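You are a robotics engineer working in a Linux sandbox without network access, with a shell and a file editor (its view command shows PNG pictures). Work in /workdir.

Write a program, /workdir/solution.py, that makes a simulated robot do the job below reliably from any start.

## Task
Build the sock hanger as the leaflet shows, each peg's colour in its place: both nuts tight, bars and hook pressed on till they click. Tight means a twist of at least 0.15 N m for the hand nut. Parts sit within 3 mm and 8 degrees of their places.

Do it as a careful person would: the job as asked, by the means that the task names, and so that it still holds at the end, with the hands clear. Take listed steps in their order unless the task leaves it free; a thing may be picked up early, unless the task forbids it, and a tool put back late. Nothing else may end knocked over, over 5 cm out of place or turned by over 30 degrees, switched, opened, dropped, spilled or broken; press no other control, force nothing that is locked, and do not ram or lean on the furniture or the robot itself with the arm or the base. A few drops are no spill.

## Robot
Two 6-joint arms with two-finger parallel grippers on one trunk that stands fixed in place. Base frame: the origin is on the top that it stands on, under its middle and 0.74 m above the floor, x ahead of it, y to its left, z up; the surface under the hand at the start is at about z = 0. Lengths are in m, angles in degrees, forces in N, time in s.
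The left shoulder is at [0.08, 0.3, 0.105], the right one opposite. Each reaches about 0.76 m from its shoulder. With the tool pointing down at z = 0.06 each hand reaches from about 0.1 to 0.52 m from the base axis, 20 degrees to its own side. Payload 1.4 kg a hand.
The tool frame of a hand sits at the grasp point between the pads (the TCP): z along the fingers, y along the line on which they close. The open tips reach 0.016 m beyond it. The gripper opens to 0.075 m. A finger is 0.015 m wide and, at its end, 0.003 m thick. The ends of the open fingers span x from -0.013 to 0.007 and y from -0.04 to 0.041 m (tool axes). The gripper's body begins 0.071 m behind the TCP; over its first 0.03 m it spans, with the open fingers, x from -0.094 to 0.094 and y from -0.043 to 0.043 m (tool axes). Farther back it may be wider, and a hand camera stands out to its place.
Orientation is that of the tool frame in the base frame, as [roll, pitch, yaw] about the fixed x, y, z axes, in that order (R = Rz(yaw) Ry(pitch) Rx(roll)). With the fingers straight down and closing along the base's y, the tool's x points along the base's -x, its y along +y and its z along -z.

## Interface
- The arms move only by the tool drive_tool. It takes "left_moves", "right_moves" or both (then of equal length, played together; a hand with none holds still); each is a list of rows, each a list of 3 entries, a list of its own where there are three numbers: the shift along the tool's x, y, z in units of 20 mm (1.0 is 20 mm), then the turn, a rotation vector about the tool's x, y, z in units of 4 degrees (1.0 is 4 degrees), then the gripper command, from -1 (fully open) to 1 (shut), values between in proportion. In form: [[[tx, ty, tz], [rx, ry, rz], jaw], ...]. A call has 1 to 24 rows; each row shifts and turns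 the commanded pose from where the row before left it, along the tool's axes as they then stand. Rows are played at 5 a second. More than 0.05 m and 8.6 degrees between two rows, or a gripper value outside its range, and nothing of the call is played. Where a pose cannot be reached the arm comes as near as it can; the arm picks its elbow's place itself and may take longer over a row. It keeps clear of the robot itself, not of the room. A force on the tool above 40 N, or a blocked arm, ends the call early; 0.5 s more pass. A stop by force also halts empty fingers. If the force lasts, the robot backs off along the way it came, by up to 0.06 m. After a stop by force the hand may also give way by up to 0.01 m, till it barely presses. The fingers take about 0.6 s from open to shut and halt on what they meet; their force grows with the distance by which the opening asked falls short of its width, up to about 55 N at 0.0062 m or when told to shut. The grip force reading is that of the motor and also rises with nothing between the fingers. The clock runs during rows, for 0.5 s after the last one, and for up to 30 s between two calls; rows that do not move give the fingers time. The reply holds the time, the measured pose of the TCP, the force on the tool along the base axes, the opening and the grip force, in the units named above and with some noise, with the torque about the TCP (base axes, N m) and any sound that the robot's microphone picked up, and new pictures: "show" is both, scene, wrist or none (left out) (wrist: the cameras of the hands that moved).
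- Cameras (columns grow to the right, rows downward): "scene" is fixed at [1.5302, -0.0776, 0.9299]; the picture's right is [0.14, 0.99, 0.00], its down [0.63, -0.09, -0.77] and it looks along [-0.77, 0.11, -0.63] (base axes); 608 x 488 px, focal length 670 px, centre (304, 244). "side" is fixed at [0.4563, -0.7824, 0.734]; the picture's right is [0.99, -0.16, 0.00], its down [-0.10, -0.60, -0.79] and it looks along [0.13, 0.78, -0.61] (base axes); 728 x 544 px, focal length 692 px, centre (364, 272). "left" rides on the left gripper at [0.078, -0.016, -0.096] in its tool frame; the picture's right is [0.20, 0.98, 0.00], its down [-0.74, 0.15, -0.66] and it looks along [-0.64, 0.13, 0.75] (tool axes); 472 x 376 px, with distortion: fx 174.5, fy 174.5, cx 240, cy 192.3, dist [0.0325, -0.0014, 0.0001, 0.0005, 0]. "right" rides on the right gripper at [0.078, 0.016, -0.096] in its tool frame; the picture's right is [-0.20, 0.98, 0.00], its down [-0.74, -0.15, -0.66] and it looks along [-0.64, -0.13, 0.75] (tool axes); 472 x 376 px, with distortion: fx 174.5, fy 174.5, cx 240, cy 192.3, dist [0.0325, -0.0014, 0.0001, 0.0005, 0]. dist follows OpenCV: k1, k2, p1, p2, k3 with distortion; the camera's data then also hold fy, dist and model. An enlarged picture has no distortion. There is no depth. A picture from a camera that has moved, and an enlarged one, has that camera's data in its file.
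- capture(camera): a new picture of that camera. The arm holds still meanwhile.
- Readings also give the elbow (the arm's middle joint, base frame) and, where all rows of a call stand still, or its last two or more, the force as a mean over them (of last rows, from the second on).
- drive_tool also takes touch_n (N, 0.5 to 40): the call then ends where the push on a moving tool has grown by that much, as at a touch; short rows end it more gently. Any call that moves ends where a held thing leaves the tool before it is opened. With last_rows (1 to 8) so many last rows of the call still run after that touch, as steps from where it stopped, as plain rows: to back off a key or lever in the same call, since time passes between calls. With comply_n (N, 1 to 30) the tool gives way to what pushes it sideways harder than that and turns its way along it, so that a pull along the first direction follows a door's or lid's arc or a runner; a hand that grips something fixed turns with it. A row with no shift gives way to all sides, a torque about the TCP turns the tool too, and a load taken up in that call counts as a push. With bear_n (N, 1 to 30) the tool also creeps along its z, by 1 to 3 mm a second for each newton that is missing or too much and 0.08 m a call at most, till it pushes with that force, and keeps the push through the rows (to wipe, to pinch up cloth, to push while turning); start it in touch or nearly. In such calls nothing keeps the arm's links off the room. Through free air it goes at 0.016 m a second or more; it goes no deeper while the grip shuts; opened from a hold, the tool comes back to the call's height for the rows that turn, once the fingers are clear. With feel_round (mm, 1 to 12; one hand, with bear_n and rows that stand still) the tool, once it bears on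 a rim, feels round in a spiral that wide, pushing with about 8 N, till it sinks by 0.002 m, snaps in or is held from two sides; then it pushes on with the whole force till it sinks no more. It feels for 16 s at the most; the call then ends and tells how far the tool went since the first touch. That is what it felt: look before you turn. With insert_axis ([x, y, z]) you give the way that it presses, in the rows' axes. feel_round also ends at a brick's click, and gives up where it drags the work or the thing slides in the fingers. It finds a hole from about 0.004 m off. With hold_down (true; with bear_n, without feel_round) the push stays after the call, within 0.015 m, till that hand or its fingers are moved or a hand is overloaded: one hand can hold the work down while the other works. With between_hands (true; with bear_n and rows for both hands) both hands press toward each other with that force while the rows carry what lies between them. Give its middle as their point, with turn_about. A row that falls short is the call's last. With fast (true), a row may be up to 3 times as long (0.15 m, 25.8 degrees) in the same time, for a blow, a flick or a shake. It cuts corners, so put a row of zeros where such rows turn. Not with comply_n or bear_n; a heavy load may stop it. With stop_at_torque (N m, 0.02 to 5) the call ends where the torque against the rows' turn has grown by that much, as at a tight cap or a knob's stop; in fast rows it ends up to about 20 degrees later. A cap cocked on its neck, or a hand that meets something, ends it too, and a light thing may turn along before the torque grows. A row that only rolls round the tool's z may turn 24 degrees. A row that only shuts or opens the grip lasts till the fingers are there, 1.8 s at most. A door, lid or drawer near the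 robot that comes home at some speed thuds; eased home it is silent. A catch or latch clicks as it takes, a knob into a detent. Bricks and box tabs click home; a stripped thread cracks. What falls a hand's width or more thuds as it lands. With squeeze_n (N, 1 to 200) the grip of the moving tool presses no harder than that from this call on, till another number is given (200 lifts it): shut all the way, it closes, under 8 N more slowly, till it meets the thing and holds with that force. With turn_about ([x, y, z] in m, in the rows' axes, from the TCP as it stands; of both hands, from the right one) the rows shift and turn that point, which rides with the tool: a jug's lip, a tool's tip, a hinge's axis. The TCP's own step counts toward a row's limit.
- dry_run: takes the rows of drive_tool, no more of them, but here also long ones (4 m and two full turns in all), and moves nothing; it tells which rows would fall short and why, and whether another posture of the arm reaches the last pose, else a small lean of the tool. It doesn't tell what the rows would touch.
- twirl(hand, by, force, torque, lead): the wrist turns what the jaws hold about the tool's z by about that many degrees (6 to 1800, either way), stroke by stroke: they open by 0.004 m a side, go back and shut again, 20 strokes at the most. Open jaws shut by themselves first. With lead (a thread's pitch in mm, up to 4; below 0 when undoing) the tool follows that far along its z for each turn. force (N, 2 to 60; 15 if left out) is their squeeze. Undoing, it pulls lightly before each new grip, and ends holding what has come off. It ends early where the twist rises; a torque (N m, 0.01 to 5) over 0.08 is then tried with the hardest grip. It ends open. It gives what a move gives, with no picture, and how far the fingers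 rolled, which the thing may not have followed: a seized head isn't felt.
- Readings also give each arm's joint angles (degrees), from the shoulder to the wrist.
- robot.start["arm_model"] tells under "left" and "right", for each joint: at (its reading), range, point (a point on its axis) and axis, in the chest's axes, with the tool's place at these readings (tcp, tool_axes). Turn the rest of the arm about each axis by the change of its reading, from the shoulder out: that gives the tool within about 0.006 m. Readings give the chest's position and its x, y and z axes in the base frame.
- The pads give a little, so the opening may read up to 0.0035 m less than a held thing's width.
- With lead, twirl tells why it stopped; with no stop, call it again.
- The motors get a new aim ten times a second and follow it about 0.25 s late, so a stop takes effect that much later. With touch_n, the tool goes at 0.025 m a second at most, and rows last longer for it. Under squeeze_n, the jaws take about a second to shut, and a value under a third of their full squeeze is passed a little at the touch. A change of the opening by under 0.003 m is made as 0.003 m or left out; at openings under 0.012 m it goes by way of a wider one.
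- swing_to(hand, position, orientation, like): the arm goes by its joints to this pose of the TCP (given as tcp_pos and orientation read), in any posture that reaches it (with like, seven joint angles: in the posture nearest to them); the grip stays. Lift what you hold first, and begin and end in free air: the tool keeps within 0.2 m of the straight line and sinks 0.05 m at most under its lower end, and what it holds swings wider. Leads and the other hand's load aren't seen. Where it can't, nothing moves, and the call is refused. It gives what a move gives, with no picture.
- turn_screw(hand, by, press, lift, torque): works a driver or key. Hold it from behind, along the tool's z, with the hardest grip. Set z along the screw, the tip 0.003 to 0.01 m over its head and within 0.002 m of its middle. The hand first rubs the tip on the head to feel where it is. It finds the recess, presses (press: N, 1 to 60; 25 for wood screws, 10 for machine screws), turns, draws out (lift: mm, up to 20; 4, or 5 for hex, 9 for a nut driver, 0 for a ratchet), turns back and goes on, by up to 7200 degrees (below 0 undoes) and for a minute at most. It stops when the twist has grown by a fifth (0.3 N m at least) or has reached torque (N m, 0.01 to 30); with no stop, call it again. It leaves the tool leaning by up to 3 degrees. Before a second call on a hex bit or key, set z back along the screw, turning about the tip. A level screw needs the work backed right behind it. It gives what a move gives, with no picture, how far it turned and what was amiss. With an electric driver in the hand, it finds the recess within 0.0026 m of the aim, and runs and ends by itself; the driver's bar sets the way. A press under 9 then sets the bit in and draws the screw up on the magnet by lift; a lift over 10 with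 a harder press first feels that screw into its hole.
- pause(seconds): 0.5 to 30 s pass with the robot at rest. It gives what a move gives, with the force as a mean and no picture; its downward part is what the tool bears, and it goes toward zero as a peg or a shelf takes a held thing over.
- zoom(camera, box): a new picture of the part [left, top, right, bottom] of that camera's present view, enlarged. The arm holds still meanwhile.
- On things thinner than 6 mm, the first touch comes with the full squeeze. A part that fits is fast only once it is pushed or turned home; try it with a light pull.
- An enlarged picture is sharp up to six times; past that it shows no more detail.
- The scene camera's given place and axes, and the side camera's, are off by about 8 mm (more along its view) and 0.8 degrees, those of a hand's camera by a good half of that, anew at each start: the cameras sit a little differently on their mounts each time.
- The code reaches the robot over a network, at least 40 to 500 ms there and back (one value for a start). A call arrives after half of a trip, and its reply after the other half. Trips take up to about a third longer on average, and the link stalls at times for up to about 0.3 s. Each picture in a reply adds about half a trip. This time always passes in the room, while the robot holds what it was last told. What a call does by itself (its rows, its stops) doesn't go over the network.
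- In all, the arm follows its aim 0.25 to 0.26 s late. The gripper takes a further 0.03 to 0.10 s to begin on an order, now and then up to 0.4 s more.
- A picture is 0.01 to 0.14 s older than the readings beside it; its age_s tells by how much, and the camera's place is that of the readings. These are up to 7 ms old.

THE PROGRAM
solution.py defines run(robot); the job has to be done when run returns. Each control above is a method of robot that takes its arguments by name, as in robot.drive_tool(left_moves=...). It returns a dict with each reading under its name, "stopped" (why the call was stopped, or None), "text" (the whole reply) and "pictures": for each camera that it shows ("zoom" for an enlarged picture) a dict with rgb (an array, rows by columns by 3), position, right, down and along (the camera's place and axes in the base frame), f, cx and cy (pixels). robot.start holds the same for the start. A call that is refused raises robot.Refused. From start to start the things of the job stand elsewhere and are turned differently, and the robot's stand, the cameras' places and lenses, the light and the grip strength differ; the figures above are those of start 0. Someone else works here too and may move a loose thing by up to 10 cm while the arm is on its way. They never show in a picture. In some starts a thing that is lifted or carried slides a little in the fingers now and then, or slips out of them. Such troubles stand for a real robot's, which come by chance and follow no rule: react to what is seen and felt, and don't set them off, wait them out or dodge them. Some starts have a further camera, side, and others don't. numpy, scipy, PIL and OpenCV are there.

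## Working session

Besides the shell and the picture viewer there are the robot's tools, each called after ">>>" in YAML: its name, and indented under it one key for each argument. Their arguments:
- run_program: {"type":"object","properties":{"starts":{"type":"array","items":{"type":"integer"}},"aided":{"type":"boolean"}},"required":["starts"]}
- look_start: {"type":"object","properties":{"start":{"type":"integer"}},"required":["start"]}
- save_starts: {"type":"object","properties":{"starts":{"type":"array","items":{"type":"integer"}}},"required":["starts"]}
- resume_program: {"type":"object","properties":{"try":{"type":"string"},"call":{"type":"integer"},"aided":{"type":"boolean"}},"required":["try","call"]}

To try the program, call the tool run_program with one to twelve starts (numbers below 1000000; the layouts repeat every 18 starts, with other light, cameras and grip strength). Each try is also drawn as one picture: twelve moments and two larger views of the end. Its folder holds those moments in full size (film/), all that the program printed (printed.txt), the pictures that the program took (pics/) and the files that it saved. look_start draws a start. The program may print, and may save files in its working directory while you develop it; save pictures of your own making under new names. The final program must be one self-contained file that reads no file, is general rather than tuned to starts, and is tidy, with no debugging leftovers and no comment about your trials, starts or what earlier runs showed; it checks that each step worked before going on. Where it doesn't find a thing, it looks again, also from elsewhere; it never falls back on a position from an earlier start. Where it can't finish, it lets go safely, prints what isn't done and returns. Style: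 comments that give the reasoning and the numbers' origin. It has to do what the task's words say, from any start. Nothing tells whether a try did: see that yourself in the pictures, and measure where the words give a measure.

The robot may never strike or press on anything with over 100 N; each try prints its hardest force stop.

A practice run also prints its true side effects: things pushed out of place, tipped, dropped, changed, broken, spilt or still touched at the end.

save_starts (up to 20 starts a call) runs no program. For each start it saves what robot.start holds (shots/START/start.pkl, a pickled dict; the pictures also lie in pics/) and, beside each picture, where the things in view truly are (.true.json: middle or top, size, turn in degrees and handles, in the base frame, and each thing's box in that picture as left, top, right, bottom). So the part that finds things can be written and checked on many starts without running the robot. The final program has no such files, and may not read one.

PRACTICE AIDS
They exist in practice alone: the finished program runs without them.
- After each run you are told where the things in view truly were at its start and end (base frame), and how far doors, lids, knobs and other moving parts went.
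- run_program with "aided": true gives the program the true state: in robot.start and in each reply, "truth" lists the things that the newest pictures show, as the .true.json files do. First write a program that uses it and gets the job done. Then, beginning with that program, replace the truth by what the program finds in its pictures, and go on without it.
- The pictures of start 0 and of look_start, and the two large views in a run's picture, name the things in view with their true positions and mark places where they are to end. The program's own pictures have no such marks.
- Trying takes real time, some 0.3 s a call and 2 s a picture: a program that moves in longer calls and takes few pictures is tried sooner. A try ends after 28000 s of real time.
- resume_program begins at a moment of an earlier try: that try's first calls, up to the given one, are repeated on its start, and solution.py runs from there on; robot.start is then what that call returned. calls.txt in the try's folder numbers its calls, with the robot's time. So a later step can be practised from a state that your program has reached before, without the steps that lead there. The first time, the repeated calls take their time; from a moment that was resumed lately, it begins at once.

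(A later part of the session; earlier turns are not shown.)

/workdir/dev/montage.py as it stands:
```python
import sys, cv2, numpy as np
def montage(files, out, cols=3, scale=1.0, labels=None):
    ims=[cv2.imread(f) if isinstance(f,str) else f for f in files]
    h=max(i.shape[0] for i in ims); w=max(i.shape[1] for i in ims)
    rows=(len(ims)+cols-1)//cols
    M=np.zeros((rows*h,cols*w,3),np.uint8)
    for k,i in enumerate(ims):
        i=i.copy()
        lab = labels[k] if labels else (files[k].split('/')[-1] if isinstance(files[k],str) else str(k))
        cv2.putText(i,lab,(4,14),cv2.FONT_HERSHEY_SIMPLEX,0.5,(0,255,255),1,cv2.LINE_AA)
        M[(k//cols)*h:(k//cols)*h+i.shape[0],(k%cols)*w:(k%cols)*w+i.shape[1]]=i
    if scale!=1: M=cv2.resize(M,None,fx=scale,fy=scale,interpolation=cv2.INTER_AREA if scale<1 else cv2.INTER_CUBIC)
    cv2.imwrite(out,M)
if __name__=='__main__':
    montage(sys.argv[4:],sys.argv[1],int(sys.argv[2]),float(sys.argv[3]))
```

```bash
cd /workdir && cat src/10_math.py src/20_shape.py src/30_vision.py
```

```text
import math

import cv2
import numpy as np
from scipy.spatial.transform import Rotation

MM = 0.001
DEG = math.pi / 180
UP = np.array([0.0, 0.0, 1.0])


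# ---------------------------------------------------------------- poses

def pose(rot=None, pos=None):
    out = np.eye(4)
    if rot is not None:
        out[:3, :3] = rot
    if pos is not None:
        out[:3, 3] = pos
    return out


def shift(x=0.0, y=0.0, z=0.0):
    return pose(pos=(x, y, z))


def inv(T):
    return pose(T[:3, :3].T, -T[:3, :3].T @ T[:3, 3])


def apply(T, points):
    return np.asarray(points, float) @ T[:3, :3].T + T[:3, 3]


def rot_exp(vector):
    return cv2.Rodrigues(np.asarray(vector, float))[0]


def rot_log(rot):
    return Rotation.from_matrix(rot).as_rotvec()


def rot_x(angle):
    return rot_exp((angle, 0, 0))


def rot_y(angle):
    return rot_exp((0, angle, 0))


def rot_z(angle):
    return rot_exp((0, 0, angle))


def step_pose(T, step):
    """T shifted by step[:3] and turned by step[3:], both along its own axes."""
    return T @ pose(rot_exp(step[3:]), step[:3])


def pose_step(A, B):
    """The step that step_pose needs to get from A to B."""
    D = inv(A) @ B
    return np.r_[D[:3, 3], rot_log(D[:3, :3])]


def blend(A, B, part):
    return step_pose(A, part * pose_step(A, B))


def yaw_of(T):
    return math.atan2(T[1, 0], T[0, 0])


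def lean_of(T):
    return math.acos(min(1.0, T[2, 2]))


def wrap(angle, period=2 * math.pi):
    return (angle + period / 2) % period - period / 2


def unit(vectors):
    return vectors / np.maximum(np.linalg.norm(vectors, axis=-1, keepdims=True), 1e-12)


def spread(shift_mm, turn_deg):
    """Covariance of a pose from standard deviations (one number, or one per axis)."""
    return np.diag(np.r_[np.broadcast_to(shift_mm, 3) * MM, np.broadcast_to(turn_deg, 3) * DEG] ** 2)


# ---------------------------------------------------------------- shapes

# Surface colours as the cameras show them in even light (RGB).
PAINT = {'mat': (68, 68, 76), 'table': (195, 192, 184), 'white': (215, 215, 218),
         'teal': (45, 145, 145), 'wood': (165, 122, 72), 'orange': (210, 112, 40),
         'brass': (170, 135, 40), 'grey': (120, 125, 138), 'blue': (40, 95, 190),
         'yellow': (195, 168, 40), 'red': (180, 42, 46), 'black': (26, 26, 27),
         'steel': (105, 105, 108), 'hole': (35, 25, 20), 'paper': (205, 203, 200)}
PAINTS = list(PAINT)


class Solid:
    """A convex piece between two like polygons, with its edges rounded by `r`.
    `lines` says which edges are looked for in pictures: all, the outline or none."""

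    def __init__(self, low, high, paint, r=0.0, lines='all'):
        low, high = np.asarray(low, float), np.asarray(high, float)
        n, nxt = len(low), np.roll(np.arange(len(low)), -1)
        self.corners = np.r_[low, high]
        middle = self.corners.mean(0)
        normals = unit(np.r_[np.cross(high[nxt] - low, high - low[nxt]),
                             [np.cross(ring - middle, ring[nxt] - middle).sum(0) for ring in (low, high)]])
        centres = np.r_[(low + low[nxt] + high + high[nxt]) / 4, [low.mean(0), high.mean(0)]]
        normals *= np.sign(np.sum(normals * (centres - middle), 1))[:, None]
        self.planes = np.c_[normals, (self.corners @ normals.T).max(0) + r]
        sides = normals[:n]
        self.a, self.b = np.r_[low, high, low[nxt]], np.r_[low[nxt], high[nxt], high[nxt]]
        self.n1 = np.r_[sides, sides, sides]
        self.n2 = np.r_[np.tile(normals[n], (n, 1)), np.tile(normals[n + 1], (n, 1)), sides[nxt]]
        self.ball = np.r_[middle, np.linalg.norm(self.corners - middle, axis=1).max() + r]
        self.paint, self.r, self.lines = PAINTS.index(paint), r, lines


def oblong(x, y, z):
    return [(x[0], y[0], z), (x[1], y[0], z), (x[1], y[1], z), (x[0], y[1], z)]


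def about(middle, width):
    return middle - width / 2, middle + width / 2


def box(x, y, z, paint, r=0.0, lines='all'):
    """A box over the given ranges (mm)."""
    x, y, z = (np.array([min(span) + r, max(span) - r]) * MM for span in (x, y, z))
    return Solid(oblong(x, y, z[0]), oblong(x, y, z[1]), paint, r * MM, lines)


def taper(x0, y0, z0, x1, y1, z1, paint, lines='all'):
    """A piece that runs from one oblong to another (mm)."""
    return Solid(np.array(oblong(x0, y0, z0)) * MM, np.array(oblong(x1, y1, z1)) * MM, paint, 0.0, lines)


def rod(a, b, radius, paint, end_radius=None, sides=20, lines='all'):
    """A round piece from point a to point b (mm)."""
    a, b = np.array(a, float), np.array(b, float)
    axis = unit(b - a)
    e1 = unit(np.cross(axis, (0.0, 1.0, 0.0) if abs(axis[1]) < 0.9 else (1.0, 0.0, 0.0)))
    angles = np.arange(sides) * 2 * math.pi / sides
    ring = np.outer(np.cos(angles), e1) + np.outer(np.sin(angles), np.cross(axis, e1))
    ring *= 2 / (1 + math.cos(math.pi / sides))
    return Solid((a + radius * ring) * MM, (b + (end_radius or radius) * ring) * MM, paint, 0.0, lines)


class Shape:
    """Solids gathered into arrays, for casting rays, measuring gaps and drawing edges."""

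    def __init__(self, solids):
        self.solids = solids
        most = max(len(s.planes) for s in solids)
        self.planes = np.array([s.planes[np.arange(most) % len(s.planes)] for s in solids])
        self.balls = np.array([s.ball for s in solids])
        self.paints = np.array([s.paint for s in solids])
        self.a, self.b, self.n1, self.n2 = (np.concatenate([getattr(s, key) for s in solids])
                                            for key in ('a', 'b', 'n1', 'n2'))
        self.owner = np.concatenate([np.full(len(s.a), i) for i, s in enumerate(solids)])
        self.r = np.array([s.r for s in solids])[self.owner]
        lines = np.array([s.lines for s in solids])[self.owner]
        self.drawn = lines != 'none'
        self.sharp = (lines == 'all') & (np.sum(self.n1 * self.n2, 1) < math.cos(35 * DEG))
        self.corners = np.concatenate([s.corners for s in solids])

    def cast(self, origin, rays, skip=None):
        """Distance to, and paint of, the first solid on each unit ray (inf and -1 for none)."""
        to_ball = self.balls[:, :3] - origin
        along = rays @ to_ball.T
        near = (np.sum(to_ball ** 2, 1) - along ** 2 < self.balls[:, 3] ** 2) & (along > -self.balls[:, 3])
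        if skip is not None:
            near[np.arange(len(rays)), skip] = False
        ray, solid = np.nonzero(near)
        room = (self.planes[:, :, 3] - self.planes[:, :, :3] @ origin)[solid]
        rate = np.einsum('kpi,ki->kp', self.planes[solid, :, :3], rays[ray])
        at = room / np.where(np.abs(rate) < 1e-9, 1e-9, rate)
        enter = np.where(rate <= -1e-9, at, -np.inf).max(1)
        hit = (enter < np.where(rate > -1e-9, at, np.inf).min(1)) & (enter > 0)
        order = np.argsort(-enter[hit])
        distance, paint = np.full(len(rays), np.inf), np.full(len(rays), -1)
        distance[ray[hit][order]] = enter[hit][order]
        paint[ray[hit][order]] = self.paints[solid[hit][order]]
        return distance, paint

    def gap(self, points, reach=0.05):
        """Distance of each point from the shape, somewhat short near corners; `reach` at most."""
        near = np.sum((points[:, None] - self.balls[:, :3]) ** 2, 2) < (self.balls[:, 3] + reach) ** 2
        point, solid = np.nonzero(near)
        out = np.full(len(points), reach)
        planes = self.planes[solid]
        np.minimum.at(out, point, (np.einsum('kpi,ki->kp', planes[:, :, :3], points[point]) - planes[:, :, 3]).max(1))
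        return out


# ---------------------------------------------------------------- fitting shapes to pictures

class Frame:
    """A pose that is known only so well (cov), perhaps riding on another frame."""

    def __init__(self, T, cov=None, parent=None, shape=None, name=''):
        self.T, self.cov, self.parent, self.shape, self.name = T, cov, parent, shape, name

    def world(self):
        return self.T if self.parent is None else self.parent.world() @ self.T

    def chain(self):
        return [self] + (self.parent.chain() if self.parent else [])


def colour_features(rgb):
    """Log brightness and two chroma values; shading changes only the first."""
    rgb = np.asarray(rgb, np.float32) + 14  # the offset keeps the grain of dark areas small
    total = rgb.sum(-1)
    return np.stack([0.5 * np.log(total), 2.2 * (rgb[..., 0] - rgb[..., 2]) / total,
                     1.3 * (2 * rgb[..., 1] - rgb[..., 0] - rgb[..., 2]) / total], -1)


PAINT_FEATURES = colour_features(list(PAINT.values()))


def camera_pose(picture):
    axes = np.array([picture['right'], picture['down'], picture['along']], float).T
    return pose(Rotation.from_matrix(axes).as_matrix(), picture['position'])


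class View:
    """A picture without distortion, and the frame of the camera that took it."""

    def __init__(self, picture, eye):
        self.rgb, self.eye = np.asarray(picture['rgb']), eye
        self.f, self.centre = picture['f'], np.array([picture['cx'], picture['cy']]) - 0.5
        self.size = np.array(self.rgb.shape[1::-1])
        self.blurred = {}

    def features(self, blur):
        if blur not in self.blurred:
            self.blurred[blur] = colour_features(cv2.GaussianBlur(self.rgb.astype(np.float32), (0, 0), blur))
        return self.blurred[blur]

    def pixels(self, points):
        local = apply(inv(self.eye.world()), points)
        return self.centre + self.f * local[..., :2] / np.maximum(local[..., 2:], 1e-3)

    def rays(self, pixels):
        flat = (np.asarray(pixels, float) - self.centre) / self.f
        return unit(np.concatenate([flat, np.ones_like(flat[..., :1])], -1)) @ self.eye.world()[:3, :3].T

    def on_level(self, pixels, height):
        rays, origin = self.rays(pixels), self.eye.world()[:3, 3]
        return origin + rays * (height - origin[2]) / rays[..., 2:]


def first_hits(bodies, origin, rays, own=None, skip=None):
    distance, paint = np.full(len(rays), np.inf), np.full(len(rays), -1)
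    for body in bodies:
        back = inv(body.world())
        d, p = body.shape.cast(apply(back, origin), rays @ back[:3, :3].T, skip if body is own else None)
        paint, distance = np.where(d < distance, p, paint), np.minimum(d, distance)
    return distance, paint


class Outline:
    """Points along those edges of a body that a view should show, with the colour step
    that is to be expected across each."""

    def __init__(self, view, body, scene, spacing):
        self.view, self.body = view, body
        shape, to_body = body.shape, inv(body.world()) @ view.eye.world()
        eye, to_cam = to_body[:3, 3], inv(to_body)
        sight = (shape.a + shape.b) / 2 - eye
        front1, front2 = np.sum(shape.n1 * sight, 1) < 0, np.sum(shape.n2 * sight, 1) < 0
        edges = np.nonzero(shape.drawn & ((front1 != front2) | (front1 & shape.sharp)))[0]
        a, b = apply(to_cam, shape.a[edges]), apply(to_cam, shape.b[edges])

        # Cut the edges to the field of view, then space the points evenly in the picture.
        low, high = (4 - view.centre) / view.f, (view.size - 5 - view.centre) / view.f
        walls = np.array([[1, 0, -low[0]], [-1, 0, high[0]], [0, 1, -low[1]], [0, -1, high[1]], [0, 0, 1]]).T
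        room_a, room_b = (p @ walls - [0, 0, 0, 0, 0.015] for p in (a, b))
        cut = room_a / np.where(room_a == room_b, 1e-12, room_a - room_b)
        t0, t1 = np.where(room_a < 0, cut, 0).max(1), np.where(room_b < 0, cut, 1).min(1)
        keep = (t0 < t1) & ~((room_a < 0) & (room_b < 0)).any(1)
        edges, a, b, t0, t1 = edges[keep], a[keep], b[keep], t0[keep], t1[keep]
        a, b = a + t0[:, None] * (b - a), a + t1[:, None] * (b - a)
        length = view.f * np.linalg.norm(a[:, :2] / a[:, 2:] - b[:, :2] / b[:, 2:], axis=1)
        count = np.floor(length / spacing + (edges * 0.618) % 1).astype(int)
        which = np.repeat(np.arange(len(edges)), count)
        s = (np.arange(len(which)) - np.repeat(np.cumsum(count) - count, count) + 0.5) / count[which]
        s = s * a[which, 2] / (s * a[which, 2] + (1 - s) * b[which, 2])
        edge, t = edges[which], t0[which] + s * (t1 - t0)[which]

        # A rounded edge shows where the line of sight grazes it; a crease shows at its crest.
        run = shape.b[edge] - shape.a[edge]
        core = shape.a[edge] + t[:, None] * run
        crest = unit(shape.n1[edge] + shape.n2[edge])
        out = unit(np.cross(run, core - eye))
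        out *= np.where(np.sum(out * crest, 1) < 0, -1, 1)[:, None]
        rim = (front1 != front2)[edge]
        bulge = np.where(rim[:, None], out, crest)
        local = core + shape.r[edge, None] * bulge
        sight = (local - eye) @ body.world()[:3, :3].T
        distance = np.linalg.norm(sight, axis=1)
        behind, paint = first_hits(scene, view.eye.world()[:3, 3], unit(sight), body, shape.owner[edge])
        own = shape.paints[shape.owner[edge]]
        slack = 0.8 * MM + 1.5 * shape.r[edge]
        seen = (behind > distance - slack) & ~((behind < distance + slack) & (paint == own))

        # Shading can reverse a small step in brightness, but hardly a large one, nor one in hue.
        step = np.where((rim & (paint >= 0))[:, None], PAINT_FEATURES[paint] - PAINT_FEATURES[own], 0)
        step[:, 1:] = np.where((rim & (paint < 0))[:, None], -PAINT_FEATURES[own, 1:], step[:, 1:])
        hued = np.linalg.norm(step[:, 1:], axis=1) > 0.3
        step[:, 0] *= np.where(hued, 0.2, np.abs(step[:, 0]) > 0.3)
        step[~hued, 1:] = 0
        self.step = unit(step)[seen]
        self.plain = (rim & (paint != own))[seen]
        self.local, self.edge, self.t, self.bulge = local[seen], edge[seen], t[seen], bulge[seen]
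        normal = (out @ to_cam[:3, :3].T)[seen]
        self.normal = unit(normal[:, :2])
        self.start = view.pixels(apply(body.world(), self.local))

    def offsets(self):
        """How far each point lies outside the place where it was drawn (pixels)."""
        return np.sum((self.view.pixels(apply(self.body.world(), self.local)) - self.start) * self.normal, 1)

    def gradient(self):
        """The change of the offsets as the points move along the base axes."""
        eye = self.view.eye.world()
        cam = apply(inv(eye) @ self.body.world(), self.local)
        rate = np.c_[self.normal, -np.sum(self.normal * cam[:, :2], 1) / cam[:, 2]] * self.view.f / cam[:, 2:]
        return rate @ eye[:3, :3].T

    def jacobian(self, free):
        points, rate = apply(self.body.world(), self.local), self.gradient()
        out = np.zeros((len(points), 6 * len(free)))
        for i, frame in enumerate(free):
            sign = (frame in self.body.chain()) - (frame in self.view.eye.chain())
            if sign:
                T = frame.world()
                out[:, 6 * i:6 * i + 6] = sign * np.c_[rate @ T[:3, :3], np.cross(points - T[:3, 3], rate) @ T[:3, :3]]
        return out

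    def profile(self, steps, pitch, blur):
        """How much the picture looks like each point's edge, at `steps` places to either side."""
        along = np.arange(-steps - 1, steps + 2) * pitch
        total = 0
        for aside in (-1.5, 0.0, 1.5):
            at = (self.start + aside * pitch * self.normal[:, ::-1] * (1, -1))[:, None] + along[:, None] * self.normal[:, None]
            total = total + cv2.remap(self.view.features(blur), at.astype(np.float32), None, cv2.INTER_LINEAR,
                                      borderMode=cv2.BORDER_REPLICATE)
        slope = (total[:, 2:] - total[:, :-2]) * (blur + 0.7) / (6 * pitch)
        size = np.linalg.norm(slope, axis=2)
        agree = np.einsum('nsk,nk->ns', slope, self.step)
        known = self.step.any(1)[:, None]
        return np.where(known, np.clip(agree, 0, None) * 0.6 + 0.4 * size * (agree > 0), 0.6 * size)


def edge_score(strength):
    return strength / (strength + 0.04)  # a slope of 0.04 is a faint edge, some four times the grain


def edge_peaks(strength, pitch, most=4):
    """Places (pixels) and strengths of the best few edges in each profile."""
    mid, before, after = strength[:, 1:-1], strength[:, :-2], strength[:, 2:]
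    peak = np.where((mid > before) & (mid >= after) & (mid > 0.012), mid, 0)
    best = np.argsort(-peak, 1)[:, :most]
    mid, before, after, peak = (np.take_along_axis(v, best, 1) for v in (mid, before, after, peak))
    fine = 0.5 * (before - after) / np.minimum(before - 2 * mid + after, -1e-9)
    return (best + 1 - strength.shape[1] // 2 + np.clip(fine, -0.5, 0.5)) * pitch, peak


class Fit:
    """Moves the free frames, within their uncertainty, till the bodies' edges lie on edges
    in the views. `scene` is all that can hide them or lie behind them."""

    NOISE = 1.2  # pixels; more than an edge's scatter, since neighbouring points err alike

    def __init__(self, views, bodies, scene, free):
        self.views, self.bodies, self.scene, self.free = views, bodies, scene, free
        self.priors = [frame.T.copy() for frame in free]
        self.prior_cov = np.zeros((6 * len(free),) * 2)
        for i, frame in enumerate(free):
            self.prior_cov[6 * i:6 * i + 6, 6 * i:6 * i + 6] = frame.cov
        self.prior_info = np.linalg.inv(self.prior_cov)
        self.cov, self.outlines, self.matched = self.prior_cov, [], {}
        self.random = np.random.default_rng(0)

    def draw(self, spacing):
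        drawn = [Outline(view, body, self.scene, spacing) for view in self.views for body in self.bodies]
        self.outlines = [o for o in drawn if len(o.local)]
        return bool(self.outlines)

    def strayed(self):
        return np.concatenate([pose_step(prior, frame.T) for prior, frame in zip(self.priors, self.free)])

    def move(self, step):
        for i, frame in enumerate(self.free):
            frame.T = step_pose(frame.T, step[6 * i:6 * i + 6])

    def jacobian(self):
        return np.concatenate([o.jacobian(self.free) for o in self.outlines])

    def search(self, scale):
        """Tries many poses at random and closes in on the best; this gets past wrong edges
        that would trap the refinement. Returns how widely it looked (pixels)."""
        if not self.draw(9):
            return 0.0
        J, cov = self.jacobian(), self.prior_cov * scale ** 2
        width = float(np.clip(3 * np.percentile(np.sqrt(np.sum(J @ cov * J, 1)), 80), 4, 90))
        pitch = max(1.0, width / 24)
        steps = int(width / pitch) + 2
        strength = np.concatenate([o.profile(steps, pitch, round(max(1.0, 0.7 * pitch), 1)) for o in self.outlines])
        some = self.random.permutation(len(J))[:500]
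        J, score = (J[some] / pitch).astype(np.float32), edge_score(strength[some]).astype(np.float32)
        score -= score.mean(1, keepdims=True)
        score[:, [0, -1]] = 0
        mean, strayed, rows = np.zeros(len(cov)), self.strayed(), np.arange(len(J)) * score.shape[1]
        for soften in (3.0, 2.2, 1.6, 1.2, 0.9, 0.6, 0.4):
            soft = cv2.GaussianBlur(score, (2 * int(3 * soften) + 3, 1), soften).ravel()
            trials = mean + self.random.standard_normal((1200, len(cov))) @ np.linalg.cholesky(cov).T
            at = np.clip(trials.astype(np.float32) @ J.T + steps + 0.5, 0, 2 * steps).astype(np.int32)
            far = np.sum((trials + strayed) @ self.prior_info * (trials + strayed), 1)
            best = trials[np.argsort(0.1 * far - soft[at + rows].sum(1))[:40]]
            mean, cov = best[:15].mean(0), 1.2 * np.cov(best.T) + 0.08 * cov
        self.move(mean)
        return width

    def refine(self, widths):
        """Least squares on the nearest likely edges, with an ever narrower idea of near."""
        if not self.draw(6):
            return
        steps = int(2.5 * widths[0]) + 2
        place, strength = edge_peaks(np.concatenate([o.profile(steps, 1.0, 0.9) for o in self.outlines]), 1.0)
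        merit = edge_score(strength) * np.sqrt(strength / np.maximum(strength[:, :1], 1e-9))
        rows = np.arange(len(place))
        for width in widths:
            J = self.jacobian()
            miss = place - np.concatenate([o.offsets() for o in self.outlines])[:, None]
            likely = merit * np.exp(-0.5 * (miss / width) ** 2)
            pick = likely.argmax(1)
            miss, weight = miss[rows, pick], likely[rows, pick] / self.NOISE ** 2
            self.cov = np.linalg.inv(J.T * weight @ J + self.prior_info)
            self.move(self.cov @ (J.T @ (weight * miss) - self.prior_info @ self.strayed()))
        self.miss, self.weight = miss, weight
        found = np.split((np.abs(miss) < 1.5) & (strength[rows, pick] > 0.02),
                         np.cumsum([len(o.local) for o in self.outlines])[:-1])
        self.matched = {(o.view, o.body): hit[o.plain] for o, hit in zip(self.outlines, found)}

    def solve(self, search=True):
        scale = 1.0
        while search and self.search(scale) > 14 and scale > 0.05:
            scale *= 0.35
        self.refine((4, 3, 2.5, 2))
        self.refine((2, 1.5, 1.2, 1, 1))
        return self

    def support(self, body=None, view=None):
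        """Which share of the expected outline was found, and how many points that is of."""
        hits = [hit for (v, b), hit in self.matched.items() if body in (None, b) and view in (None, v)]
        hits = np.concatenate(hits) if hits else np.zeros(0)
        return (float(hits.mean()) if len(hits) else 0.0), len(hits)

    def cov_of(self, frame):
        i = 6 * self.free.index(frame)
        return self.cov[i:i + 6, i:i + 6]

    def undo(self):
        for frame, prior in zip(self.free, self.priors):
            frame.T = prior.copy()
```

```bash
cd /workdir && cat dev/model.py dev/kin0.py dev/explib.py dev/e4.py
```

```text
import sys,json,glob,pickle,os
exec(open('src/10_math.py').read()+open('src/20_shape.py').read()+open('src/30_vision.py').read())
np.set_printoptions(precision=3,suppress=True,linewidth=190)
P0=dict(mat_u0=-375,mat_u1=385,mat_v0=-120,mat_v1=120,mat_h=8,mat_r=1.5,
 cr_u=106,cr_t=15,cr_w=42,cr_h=76,cr_top=86,cr_gap=19.5,wood_r=0.6,
 rk_u1=-228,rk_u2=-272,rk_w=22,rk_len=240,rk_top=77,rk_t=8,rk_leg=10,rk_legw=22,
 rl_v=45,rl_w=8,rl_u0=210,rl_u1=365,rl_top=20,
 sp_top=88,sp_h=12,sp_w=18,sp_r=1.2,se_u=168,se_l=19,se_w=24,se_wall=3,se_top=0,se_h=12,se_r=0.7,
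 t_u1=79.5,t_u2=133,t_w=8,t_h=6,t_h2=8.5,t_w2=6,st_u=37.5,st_r=3,st_h=22.5,st_h2=24,st_r2=2,
 b_z=20,b_w=12,b_lo=0,b_hi=12,b_r=1,hub_w=16,hub_l=16,hub_lo=0,hub_hi=14,hub_r=0.7,be_v=82.5,be_w=19,be_l=24,be_wall=3,be_lo=0,be_hi=14,be_r=0.7,
 p_l=24,p_w=13,p_h=14,p_r=2,p_t=9,p_w0=16,p_z0=15,p_w1=11,p_z1=34,p_w2=13,p_z2=42,p_w3=8,p_z3=59,
 n_r0=6.5,n_h0=6,n_r=10.8,n_h1=21,n_r2=10,n_h2=22,n_hole=3,
 po_l=100,po_w=22,po_t=7,po_r=0.6,po_cr=8,po_ch=47,po_sr=5,po_sh=57.5,po_sr2=4,po_h=59,po_hole=3.3,
 h_r=9,h_h=18,h_r2=5,h_h2=22,h_t=4,h_z0=28,h_R=16,h_zc=59,h_a0=215,h_a1=-25,h_xc=0)
def eye(x,y,z,wall,paint,r):
    return [box(x,(y[0],y[0]+wall),z,paint,r),box(x,(y[1]-wall,y[1]),z,paint,r),box((x[0],x[0]+wall),y,z,paint,r),box((x[1]-wall,x[1]),y,z,paint,r)]
def shapes(P):
    p=type('p',(),P); S={}
    k=[box((p.mat_u0,p.mat_u1),(p.mat_v0,p.mat_v1),(-3,p.mat_h),'mat',p.mat_r),box((p.mat_u0-40,p.mat_u1+40),(p.mat_v0-20,p.mat_v1+40),(-5,0),'table',lines='none')]
    for s in (-1,1):
        k+=[box(about(s*p.cr_u,p.cr_t),about(0,p.cr_w),(p.mat_h,p.cr_h),'wood',p.wood_r)]
        k+=[box(about(s*p.cr_u,p.cr_t),(t*p.cr_gap/2,t*p.cr_w/2),(p.cr_h-3,p.cr_top),'wood',p.wood_r) for t in (-1,1)]
        k+=[box((p.rl_u0,p.rl_u1),about(s*p.rl_v,p.rl_w),(p.mat_h,p.rl_top),'wood',p.wood_r)]
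    for u in (p.rk_u1,p.rk_u2):
        k+=[box(about(u,p.rk_w),about(0,p.rk_len),(p.rk_top-p.rk_t,p.rk_top),'wood',p.wood_r)]
        k+=[box(about(u,p.rk_legw),(s*p.rk_len/2,s*(p.rk_len/2-p.rk_leg)),(p.mat_h,p.rk_top-2),'wood',p.wood_r) for s in (-1,1)]
    S['kit']=k
    k=[box(about(0,2*p.se_u-p.se_l+2),about(0,p.sp_w),(-p.sp_h,0),'white',p.sp_r)]
    for s in (-1,1):
        k+=eye(about(s*p.se_u,p.se_l),about(0,p.se_w),(-p.se_h,p.se_top),p.se_wall,'white',p.se_r)
        for u in (p.t_u1,p.t_u2):
            k+=[box(about(s*u,p.t_w),about(0,p.t_w),(-1,p.t_h),'white',lines='outline'),taper(about(s*u,p.t_w),about(0,p.t_w),p.t_h,about(s*u,p.t_w2),about(0,p.t_w2),p.t_h2,'white')]
        k+=[rod((s*p.st_u,0,0),(s*p.st_u,0,p.st_h),p.st_r,'brass'),rod((s*p.st_u,0,p.st_h),(s*p.st_u,0,p.st_h2),p.st_r,'brass',p.st_r2)]
    S['spine']=k
    k=[box(about(0,p.b_w),about(0,2*p.be_v-p.be_l+2),(p.b_lo,p.b_hi),'teal',p.b_r),box(about(0,p.hub_w),about(0,p.hub_l),(p.hub_lo,p.hub_hi),'teal',p.hub_r)]
    for s in (-1,1): k+=eye(about(0,p.be_w),about(s*p.be_v,p.be_l),(p.be_lo,p.be_hi),p.be_wall,'teal',p.be_r)
    S['bar']=k
    for c in ('blue','yellow','red'):
        k=[box(about(0,p.p_w),about(0,p.p_l),(0,p.p_h),c,p.p_r)]
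        W=[(p.p_w0,0),(p.p_w0,p.p_z0),(p.p_w1,p.p_z1),(p.p_w2,p.p_z2),(p.p_w3,p.p_z3)]
        k+=[taper(about(0,p.p_t),about(0,a[0]),-a[1],about(0,p.p_t),about(0,b[0]),-b[1],c) for a,b in zip(W,W[1:])]
        S[c]=k
    S['nut']=[rod((0,0,0),(0,0,p.n_h0),p.n_r0,'steel'),rod((0,0,p.n_h0),(0,0,p.n_h1),p.n_r,'orange',sides=24),rod((0,0,p.n_h1),(0,0,p.n_h2),p.n_r,'orange',p.n_r2,sides=24),rod((0,0,p.n_h2-.1),(0,0,p.n_h2+.02),p.n_hole,'hole',lines='outline')]
    S['post']=[box(about(0,p.po_l),about(0,p.po_w),(0,p.po_t),'grey',p.po_r),rod((0,0,p.po_t),(0,0,p.po_ch),p.po_cr,'grey'),rod((0,0,p.po_ch),(0,0,p.po_sh),p.po_sr,'grey'),rod((0,0,p.po_sh),(0,0,p.po_h),p.po_sr,'grey',p.po_sr2)]+[rod((s*p.st_u,0,p.po_t-.1),(s*p.st_u,0,p.po_t+.02),p.po_hole,'hole',lines='outline') for s in (-1,1)]
    pts=[(0,0,p.h_h2),(0,0,p.h_z0)]+[(p.h_xc+p.h_R*math.cos(a),0,p.h_zc+p.h_R*math.sin(a)) for a in np.radians(np.linspace(p.h_a0,p.h_a1,11))]
    S['hook']=[rod((0,0,0),(0,0,p.h_h),p.h_r,'white'),rod((0,0,p.h_h),(0,0,p.h_h2),p.h_r,'white',p.h_r2)]+[rod(a,b,p.h_t,'white',sides=12,lines='outline') for a,b in zip(pts,pts[1:])]
    return {k:Shape(v) for k,v in S.items()}
KIT=pose(rot_z(-45*DEG),(0.5165,-0.0075,0))
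ROW=[['blue','yellow','yellow','blue','blue'],['yellow','red','blue','yellow','red']]
def places(P):
    p=type('p',(),P); L=[('kit',0,0,0,0),('spine',0,0,p.sp_top,0)]
    L+=[('bar',222.7+41*i,0,p.b_z,0) for i in range(4)]
    L+=[(ROW[r][i],u,46*(i-2),p.rk_top,0) for r,u in enumerate((p.rk_u1,p.rk_u2)) for i in range(5)]
    L+=[('nut',30,100,p.mat_h,0),('nut',-30,100,p.mat_h,0),('post',-335.9,55.2,p.mat_h,90),('hook',-336,-80,p.mat_h,0)]
    return [(n,KIT@pose(rot_z(a*DEG),np.array([u,v,z])*MM)) for n,u,v,z,a in L]
def loadpic(f):
    j=json.load(open(f[:-4]+'.json')); j['rgb']=cv2.imread(f)[:,:,::-1].copy()
    if 'dist' in j:
        K=np.array([[j['f'],0,j['cx']-.5],[0,j['fy'],j['cy']-.5],[0,0,1]]); j['rgb']=cv2.undistort(j['rgb'],K,np.array(j['dist']))
    return j
def overlay(view,bodies,scene,scale=1,spacing=3,fit=None):
    im=cv2.resize(view.rgb[:,:,::-1].copy(),None,fx=scale,fy=scale,interpolation=cv2.INTER_CUBIC)
    for b in bodies:
        o=Outline(view,b,scene,spacing/scale)
        for (u,v),pl in zip(o.start,o.plain):
            im[min(int((v+.5)*scale),im.shape[0]-1),min(int((u+.5)*scale),im.shape[1]-1)]=(0,255,0) if pl else (255,0,255)
            if scale<=1: im[min(int((v+.5)*scale)+1,im.shape[0]-1),min(int((u+.5)*scale),im.shape[1]-1)]=(0,255,0) if pl else (255,0,255)
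    return im
import numpy as np, math, pickle
from scipy.spatial.transform import Rotation as Rot
np.set_printoptions(precision=4,suppress=True,linewidth=170)
def pose(R=None,p=None):
    T=np.eye(4)
    if R is not None: T[:3,:3]=R
    if p is not None: T[:3,3]=p
    return T
def inv(T):
    return pose(T[:3,:3].T,-T[:3,:3].T@T[:3,3])
def rotv(v): return Rot.from_rotvec(v).as_matrix()
def logr(R): return Rot.from_matrix(R).as_rotvec()
def rx(d): return rotv([math.radians(d),0,0])
def ry(d): return rotv([0,math.radians(d),0])
def rz(d): return rotv([0,0,math.radians(d)])
def rpy(o): return Rot.from_euler('xyz',o,degrees=True).as_matrix()
def to_rpy(R): return Rot.from_matrix(R).as_euler('xyz',degrees=True)
def tilted(heading,tilt,roll=0):
    return rz(heading)@ry(-tilt)@np.diag([-1.,1,-1])@rz(roll)
class Kin:
    def __init__(s,start,hand):
        m=start['arm_model'][hand]; idx=[0,1,3,4,5,6]
        c=np.array(start['chest position'])
        s.at=np.radians(np.array(m['at'])[idx]); s.rng=np.radians(np.array(m['range'])[idx])
        s.pt=np.array(m['point'])[idx]+c; ax=np.array(m['axis'])[idx]; s.ax=ax/np.linalg.norm(ax,axis=1)[:,None]
        s.T0=pose(Rot.from_matrix(np.array(m['tool_axes']).T).as_matrix(),np.array(m['tcp'])+c)
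    def chain(s,q):
        T=np.eye(4); P=[];A=[]
        for i in range(6):
            P.append(T[:3,:3]@s.pt[i]+T[:3,3]); A.append(T[:3,:3]@s.ax[i])
            R=rotv(s.ax[i]*(q[i]-s.at[i])); T=T@pose(R,s.pt[i]-R@s.pt[i])
        return T@s.T0,np.array(P),np.array(A)
    def fk(s,q): return s.chain(q)[0]
    def ik(s,T,q0=None):
        q=(s.at if q0 is None else q0).copy()
        for it in range(100):
            F,P,A=s.chain(q)
            e=np.r_[T[:3,3]-F[:3,3],0.2*logr(T[:3,:3]@F[:3,:3].T)]
            if np.linalg.norm(e)<1e-5: break
            J=np.r_[np.cross(A,F[:3,3]-P).T,0.2*A.T]
            d=np.linalg.solve(J.T@J+1e-5*np.eye(6),J.T@e); d*=min(1,0.3/np.abs(d).max())
            q=np.clip(q+d,s.rng[:,0],s.rng[:,1])
        return q,np.linalg.norm(e)
import time
LOG=[]
class Spy:
    def __init__(s,robot): s.r=robot; s.start=robot.start; s.Refused=robot.Refused; s.last=robot.start; s.n=0
    def __getattr__(s,name):
        f=getattr(s.r,name)
        def g(**kw):
            r=f(**kw); s.n+=1
            rec={k:v for k,v in r.items() if k!='pictures'}
            rec['pictures']={c:{k:v for k,v in p.items() if k!='rgb'} for c,p in (r.get('pictures') or {}).items()}
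            LOG.append((s.n,name,kw,rec))
            if 'left_tcp_pos' in r: s.last=r
            return r
        return g
    def save(s):
        pickle.dump(({k:v for k,v in s.start.items() if k!='pictures'},LOG),open('log.pkl','wb'))
class XArm:
    def __init__(s,rb,hand):
        s.rb=rb; s.h=hand; s.K=Kin(rb.start,hand); s.cmd=s.read(); s.jaw=-1
    def read(s): return pose(rpy(s.rb.last[s.h+'_orientation']),s.rb.last[s.h+'_tcp_pos'])
    def rows(s,T,step=0.03,turn=6,n=None):
        A=s.cmd; w=logr(A[:3,:3].T@T[:3,:3]); d=T[:3,3]-A[:3,3]
        n=n or max(1,math.ceil(np.linalg.norm(d)/step),math.ceil(np.degrees(np.linalg.norm(w))/turn))
        out=[]; R=A[:3,:3]
        for i in range(n):
            out.append([list(map(float,R.T@d/n/0.02)),list(map(float,np.degrees(w)/n/4)),float(s.jaw)]); R=R@rotv(w/n)
        return out
    def go(s,T,step=0.03,turn=6,n=None,hold=0,quiet=False,**kw):
        rows=s.rows(T,step,turn,n)+[[[0,0,0],[0,0,0],float(s.jaw)]]*hold
        for i in range(0,len(rows),24):
            r=s.rb.drive_tool(**{s.h+'_moves':rows[i:i+24]},**kw)
            if r['stopped']: break
        s.cmd=T.copy()
        if not quiet: s.report(r)
        return r
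    def report(s,r):
        M=s.read(); T=s.cmd
        print(s.rb.n,s.h,'t',r['time'],'pos',M[:3,3],'err mm',((M[:3,3]-T[:3,3])*1000).round(1),'deg',np.degrees(logr(M[:3,:3]@T[:3,:3].T)).round(1),'F',r[s.h+'_wrist_force'],'w',r[s.h+'_grip_width'],r['stopped'] or '')
    def swing(s,T):
        r=s.rb.swing_to(hand=s.h,position=list(map(float,T[:3,3])),orientation=list(map(float,to_rpy(T[:3,:3])))); s.cmd=T.copy(); s.report(r); return r
def zoom_at(rb,cam,pic,P,half):
    d=np.array(P)-pic['position']; z=d@pic['along']
    u=pic['cx']+pic['f']*(d@pic['right'])/z; v=pic['cy']+pic['f']*(d@pic['down'])/z
    h=max(half/z*pic['f'],pic['rgb'].shape[0]/12); w=h*pic['rgb'].shape[1]/pic['rgb'].shape[0]
    H,W=pic['rgb'].shape[:2]
    u=min(max(u,w),W-w); v=min(max(v,h),H-h)
    return rb.zoom(camera=cam,box=[int(max(0,u-w)),int(max(0,v-h)),int(min(W,u+w)),int(min(H,v+h))])
def run(robot):
    rb=Spy(robot); L=XArm(rb,'left')
    L.go(pose(tilted(30,20),[0.30,0.45,0.2]))
    for cam in ('scene','side'):
        pic=rb.start['pictures'][cam]
        for P,h in (((.29,.12,.05),.07),((.37,.22,.05),.07),((.218,.175,.045),.05),((.44,.07,.06),.07),((.55,.02,.06),.075),((.6,-.09,.06),.07),((.72,-.21,.02),.11),((.3,-.15,.13),.24)):
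            zoom_at(rb,cam,pic,P,h)
    rb.save()
```

View /workdir/start0/pics/000_scene.png

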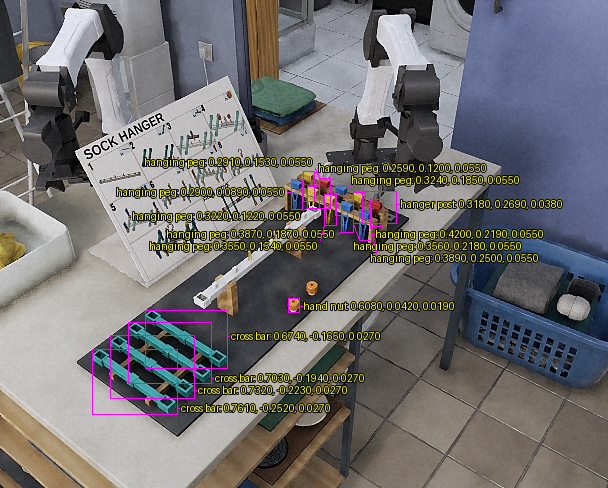

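View /workdir/start0/pics/000_side.png

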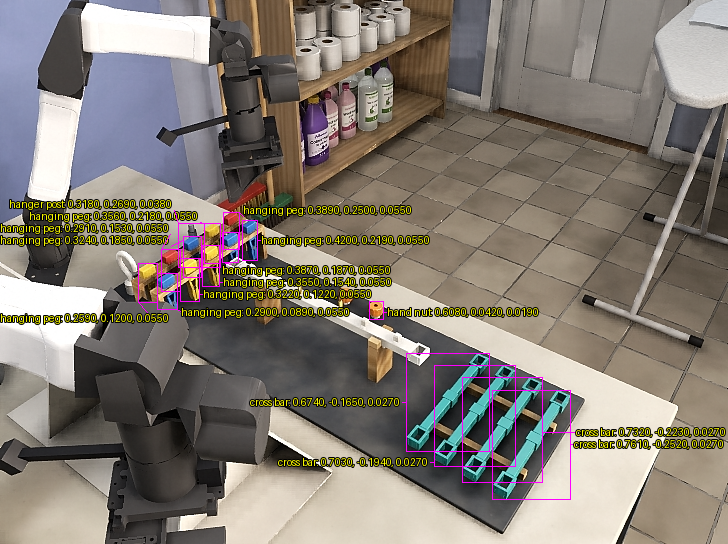

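```bash
cd /workdir && ls shots/1 shots/1/pics runs/006_start2/pics; cat shots/1/pics/000_scene.true.json | head -80; cat dev/ba.py dev/ba2.py
```

```text
runs/006_start2/pics:
000_left.json
000_left.png
000_right.json
000_right.png
000_scene.json
000_scene.png
000_side.json
000_side.png
002_zoom.json
002_zoom.png
003_zoom.json
003_zoom.png
004_zoom.json
004_zoom.png
005_zoom.json
005_zoom.png
006_zoom.json
006_zoom.png
007_zoom.json
007_zoom.png
008_zoom.json
008_zoom.png
009_zoom.json
009_zoom.png
010_zoom.json
010_zoom.png
011_zoom.json
011_zoom.png
012_zoom.json
012_zoom.png
013_zoom.json
013_zoom.png
014_zoom.json
014_zoom.png
015_zoom.json
015_zoom.png
017_zoom.json
017_zoom.png
018_zoom.json
018_zoom.png

shots/1:
pics
start.pkl

shots/1/pics:
000_left.json
000_left.png
000_left.true.json
000_right.json
000_right.png
000_right.true.json
000_scene.json
000_scene.png
000_scene.true.json
000_side.json
000_side.png
000_side.true.json
{"time_s": 0.0, "things": [{"name": "hanging peg", "centre": [0.387, 0.187, 0.055], "size": [0.013, 0.024, 0.073], "yaw": 135.0, "tilt": 0, "foot_top_z": [0.018, 0.091], "box": [346, 190, 359, 220]}, {"name": "hanging peg", "centre": [0.29, 0.089, 0.055], "size": [0.013, 0.024, 0.073], "yaw": 135.0, "tilt": 0, "foot_top_z": [0.018, 0.091], "box": [295, 154, 307, 184]}, {"name": "hanging peg", "centre": [0.324, 0.185, 0.055], "size": [0.013, 0.024, 0.073], "yaw": 135.0, "tilt": 0, "foot_top_z": [0.018, 0.091], "box": [343, 165, 356, 191]}, {"name": "hanging peg", "centre": [0.42, 0.219, 0.055], "size": [0.013, 0.024, 0.073], "yaw": 135.0, "tilt": 0, "foot_top_z": [0.018, 0.091], "box": [364, 203, 378, 233]}, {"name": "hanging peg", "centre": [0.322, 0.122, 0.055], "size": [0.013, 0.024, 0.073], "yaw": 135.0, "tilt": 0, "foot_top_z": [0.018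, 0.091], "box": [311, 166, 324, 196]}, {"name": "hanging peg", "centre": [0.356, 0.218, 0.055], "size": [0.013, 0.024, 0.073], "yaw": 135.0, "tilt": 0, "foot_top_z": [0.018, 0.091], "box": [361, 178, 374, 205]}, {"name": "hanging peg", "centre": [0.259, 0.12, 0.055], "size": [0.013, 0.024, 0.073], "yaw": 135.0, "tilt": 0, "foot_top_z": [0.018, 0.091], "box": [310, 142, 322, 168]}, {"name": "hanging peg", "centre": [0.355, 0.154, 0.055], "size": [0.013, 0.024, 0.073], "yaw": 135.0, "tilt": 0, "foot_top_z": [0.018, 0.091], "box": [328, 178, 341, 207]}, {"name": "hanging peg", "centre": [0.389, 0.25, 0.055], "size": [0.013, 0.024, 0.073], "yaw": 135.0, "tilt": 0, "foot_top_z": [0.018, 0.091], "box": [379, 190, 388, 218]}, {"name": "hanging peg", "centre": [0.291, 0.153, 0.055], "size": [0.013, 0.024, 0.073], "yaw": 135.0, "tilt": 0, "foot_top_z": [0.018, 0.091], "box": [326, 154, 339, 179]}, {"name": "hanger post", "centre": [0.318, 0.269, 0.038], "size": [0.1, 0.022, 0.059], "yaw": -135.0, "tilt": 0, "foot_top_z": [0.008, 0.067], "box": [368, 176, 406, 209]}, {"name": "cross bar", "centre": [0.761, -0.252, 0.027], "size": [0.019, 0.189, 0.014], "yaw": 135.0, "tilt": 0, "foot_top_z": [0.02, 0.034], "box": [58, 361, 137, 450]}, {"name": "cross bar", "centre": [0.732, -0.223, 0.027], "size": [0.019, 0.189, 0.014], "yaw": 135.0, "tilt": 0, "foot_top_z": [0.02, 0.034], "box": [79, 344, 158, 431]}, {"name": "cross bar", "centre": [0.703, -0.194, 0.027], "size": [0.019, 0.189, 0.014], "yaw": 135.0, "tilt": 0, "foot_top_z": [0.02, 0.034], "box": [99, 329, 178, 413]}, {"name": "cross bar", "centre": [0.674, -0.165, 0.027], "size": [0.019, 0.189, 0.014], "yaw": 135.0, "tilt": 0, "foot_top_z": [0.02, 0.034], "box": [118, 313, 197, 395]}, {"name": "hand nut", "centre": [0.608, 0.042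, 0.019], "size": [0.022, 0.022, 0.022], "yaw": 135.0, "tilt": 0, "foot_top_z": [0.008, 0.03], "box": [272, 310, 284, 324]}]}import sys; sys.path.insert(0,'dev')
from model import *
from montage import montage
import time
P=dict(P0); P.update(mat_u1=365,mat_u0=-365,mat_v0=-130,mat_v1=131,rk_len=234,rl_u1=357,rl_u0=212)
keys=list(P)
def setup():
    S=shapes(P); runs={}
    for run in ('001_start0','006_start2','006_start5','006_start14','005_start2'):
        bodies=[]
        for n,T in places(P):
            base=Frame(T); cov={'kit':None,'spine':spread((.5,.5,.02),(.05,.05,.2)),'bar':spread((.3,.3,.02),(.05,.05,.3)),'nut':spread((.5,.5,.02),(.02,.02,1)),'post':spread((.4,.4,.02),(.02,.02,.4)),'hook':spread((6,6,.02),(.02,.02,4))}.get(n,spread((.6,.6,.1),(.5,.5,1.5)))
            b=Frame(np.eye(4),cov,base,S[n],n); b.T0=np.eye(4); bodies.append(b)
            if n=='hook': b.T=shift(-.002,-.008); b.T0=b.T.copy()
        eyes={}; views=[]
        for f in sorted(glob.glob(f'runs/{run}/pics/*.png')):
            k=os.path.basename(f)
            if run.startswith('005'):
                if not 2<=int(k[:3])<=35: continue
            elif 'left' in k or 'right' in k: continue
            p=loadpic(f); T=camera_pose(p)
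            for key,e in eyes.items():
                if np.linalg.norm(np.array(key)-T[:3,3])<0.01: break
            else:
                e=eyes[tuple(T[:3,3])]=Frame(np.eye(4),spread(6,2.0) if run.startswith('005') else spread((8,8,14),0.8)); e.T0=np.eye(4); e.first=T; e.views=[]; e.parent=Frame(T)
            v=View(p,Frame(inv(e.first)@T,parent=e)); v.name=f; v.bodies=bodies; views.append(v); e.views.append(v)
        for e in eyes.values():
            f=Fit(e.views[:1],bodies,bodies,[e]).solve(); print(e.views[0].name,np.round(f.support(),2),f.strayed()*[1e3,1e3,1e3,57,57,57])
            if run.startswith('005'):
                c=e.cov; e.cov=spread(1.5,0.5); f=Fit(e.views,bodies,bodies,[e]).solve(); e.cov=c
        runs[run]=(bodies,list(eyes.values()),views)
    return runs
def update(runs):
    S=shapes(P); L=places(P)
    for bodies,_,_ in runs.values():
        for b,(n,T) in zip(bodies,L): b.shape=S[n]; b.parent.T=T
def iterate(runs,width_mm,wmin):
    free=[b for r in runs.values() for b in r[0] if b.cov is not None]+[e for r in runs.values() for e in r[1]]
    idx={id(f):i for i,f in enumerate(free)}; n=6*len(free); N=n+len(keys); H=np.zeros((N,N)); g=np.zeros(N)
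    S=shapes(P); L=places(P); D={k:[] for k in S}; DP=[]
    for k in keys:
        Q=dict(P); Q[k]+=0.01; S2=shapes(Q); DP.append([(b[1][:3,3]-a[1][:3,3])/0.01 for a,b in zip(L,places(Q))])
        for s in S: D[s].append(np.c_[S2[s].a-S[s].a,S2[s].b-S[s].b,S2[s].r-S[s].r]/0.01)
    D={k:np.array(v) for k,v in D.items()}; DP=np.array(DP); res=[]
    for bodies,eyes,views in runs.values():
        for v in views:
            if v.f<800 and np.linalg.norm(v.eye.world()[:3,3]-[.4,.1,.1])>.6: continue
            for bi,b in enumerate(bodies):
                o=Outline(v,b,bodies,7)
                if not len(o.local): continue
                G=o.gradient(); w=np.clip(np.linalg.norm(G,axis=1)*width_mm*MM,wmin,10)[:,None]
                place,st=edge_peaks(o.profile(int(2.5*w.max())+2,1.0,1.0),1.0)
                lk=edge_score(st)*np.sqrt(st/np.maximum(st[:,:1],1e-9))*np.exp(-.5*(place/w)**2); pk=lk.argmax(1); rows=np.arange(len(pk))
                miss,wt=place[rows,pk],lk[rows,pk]*np.where(o.plain,1,.4)/1.5**2
                fr=[v.eye.parent]+([b] if b.cov is not None else [])
                d=D[b.name][:,o.edge]; dl=d[...,:3]*(1-o.t[:,None])+d[...,3:6]*o.t[:,None]+d[...,6:]*o.bulge
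                Jp=np.einsum('kni,ni->nk',dl,G@b.world()[:3,:3])+G@DP[:,bi].T
                J=np.c_[o.jacobian(fr),Jp]; ii=np.concatenate([6*idx[id(f)]+np.arange(6) for f in fr]+[n+np.arange(len(keys))])
                H[np.ix_(ii,ii)]+=J.T*wt@J; g[ii]+=J.T@(wt*miss); res.append(miss[wt>.1])
    for f in free:
        i=6*idx[id(f)]; I=np.linalg.inv(f.cov); H[i:i+6,i:i+6]+=I; g[i:i+6]-=I@pose_step(f.T0,f.T)
    for j,k in enumerate(keys):
        s={'mat_h':.05,'b_z':.01,'b_lo':.3,'be_lo':.3,'hub_lo':.2}.get(k,8 if k.startswith('h_a') else 2)
        H[n+j,n+j]+=1/s**2; g[n+j]-=(P[k]-PI[k])/s**2
    x=np.linalg.solve(H,g)
    for f in free: f.T=step_pose(f.T,x[6*idx[id(f)]:][:6])
    for j,k in enumerate(keys): P[k]=float(P[k]+x[n+j]); P[k]=max(P[k],0.05) if k.endswith('_r') else P[k]
    update(runs); res=np.concatenate(res); print('iter',width_mm,len(res),res.std().round(3),np.abs(x[n:]).max().round(2),flush=True)
    return np.sqrt(np.diag(np.linalg.inv(H)))[n:]
if __name__=='__main__':
    PI=dict(P); runs=setup()
    for w,m in [(2,2)]*4+[(1.2,1.5)]*4+[(.6,1.3)]*4+[(.3,1.1)]*4: sd=iterate(runs,w,m)
    print(' '.join(f'{k}={P[k]:.2f}({s:.2f})' for k,s in zip(keys,sd)))
    for run,(bodies,eyes,views) in runs.items():
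        print(run,[(b.name,((inv(KIT)@b.world())[:3,3]*1e3).round(1).tolist()) for b in bodies if b.name in('hook','spine','post')])
        for v in views: v.blurred={}
    pickle.dump((P,{r:[(v.name,v.eye.world()) for v in x[2]] for r,x in runs.items()},{r:[b.world() for b in x[0]] for r,x in runs.items()}),open('dev/ba.pkl','wb'))
    b,e,V=runs['005_start2']; V=[v for v in V if 'zoom' in v.name]
    montage([overlay(V[k],b,b) for k in (0,2,3,4,5,6,8,10,13,14,16,20)],'view/a.png',4)
import sys; sys.path.insert(0,'dev')
import ba; from ba import *
P.update(pickle.load(open('dev/ba.pkl','rb'))[0])
for k in ('cr_h','cr_top','rk_top','rl_top','sp_top'): P[k]+=1.25
FIX=dict(b_z=20,b_lo=0,b_hi=14,hub_lo=0,hub_hi=14,be_lo=0,be_hi=14,be_r=.7,hub_r=.7,se_r=.7,sp_h=14,se_h=14,se_top=0,rk_top=76,p_h=15,p_z3=58,mat_h=8,rl_top=20,wood_r=.5,po_r=.5,n_h2=22,n_h1=21,n_r2=10.2,n_hole=3,n_r=11,h_r2=5,h_h2=20.5,cr_h=74,po_h=59,st_r=2.9)
P.update(FIX,n_r0=6.8,n_h0=6,mat_r=2.5)
ba.keys[:]=[k for k in P if k not in FIX]; ba.PI=dict(P)
import model; pl=model.places
runs=setup()
for bodies,_,_ in runs.values():
    b=bodies[-1]; b.T=shift(.0008,-.005); b.T0=b.T.copy()
for w,m in [(1.2,1.5)]*3+[(.6,1.3)]*3+[(.3,1.1)]*4: sd=iterate(runs,w,m)
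print(' '.join(f'{k}={P[k]:.2f}' for k,s in zip(ba.keys,sd)))
pickle.dump((P,{r:[(v.name,v.eye.world()) for v in x[2]] for r,x in runs.items()},{r:[b.world() for b in x[0]] for r,x in runs.items()}),open('dev/ba2.pkl','wb'))
```

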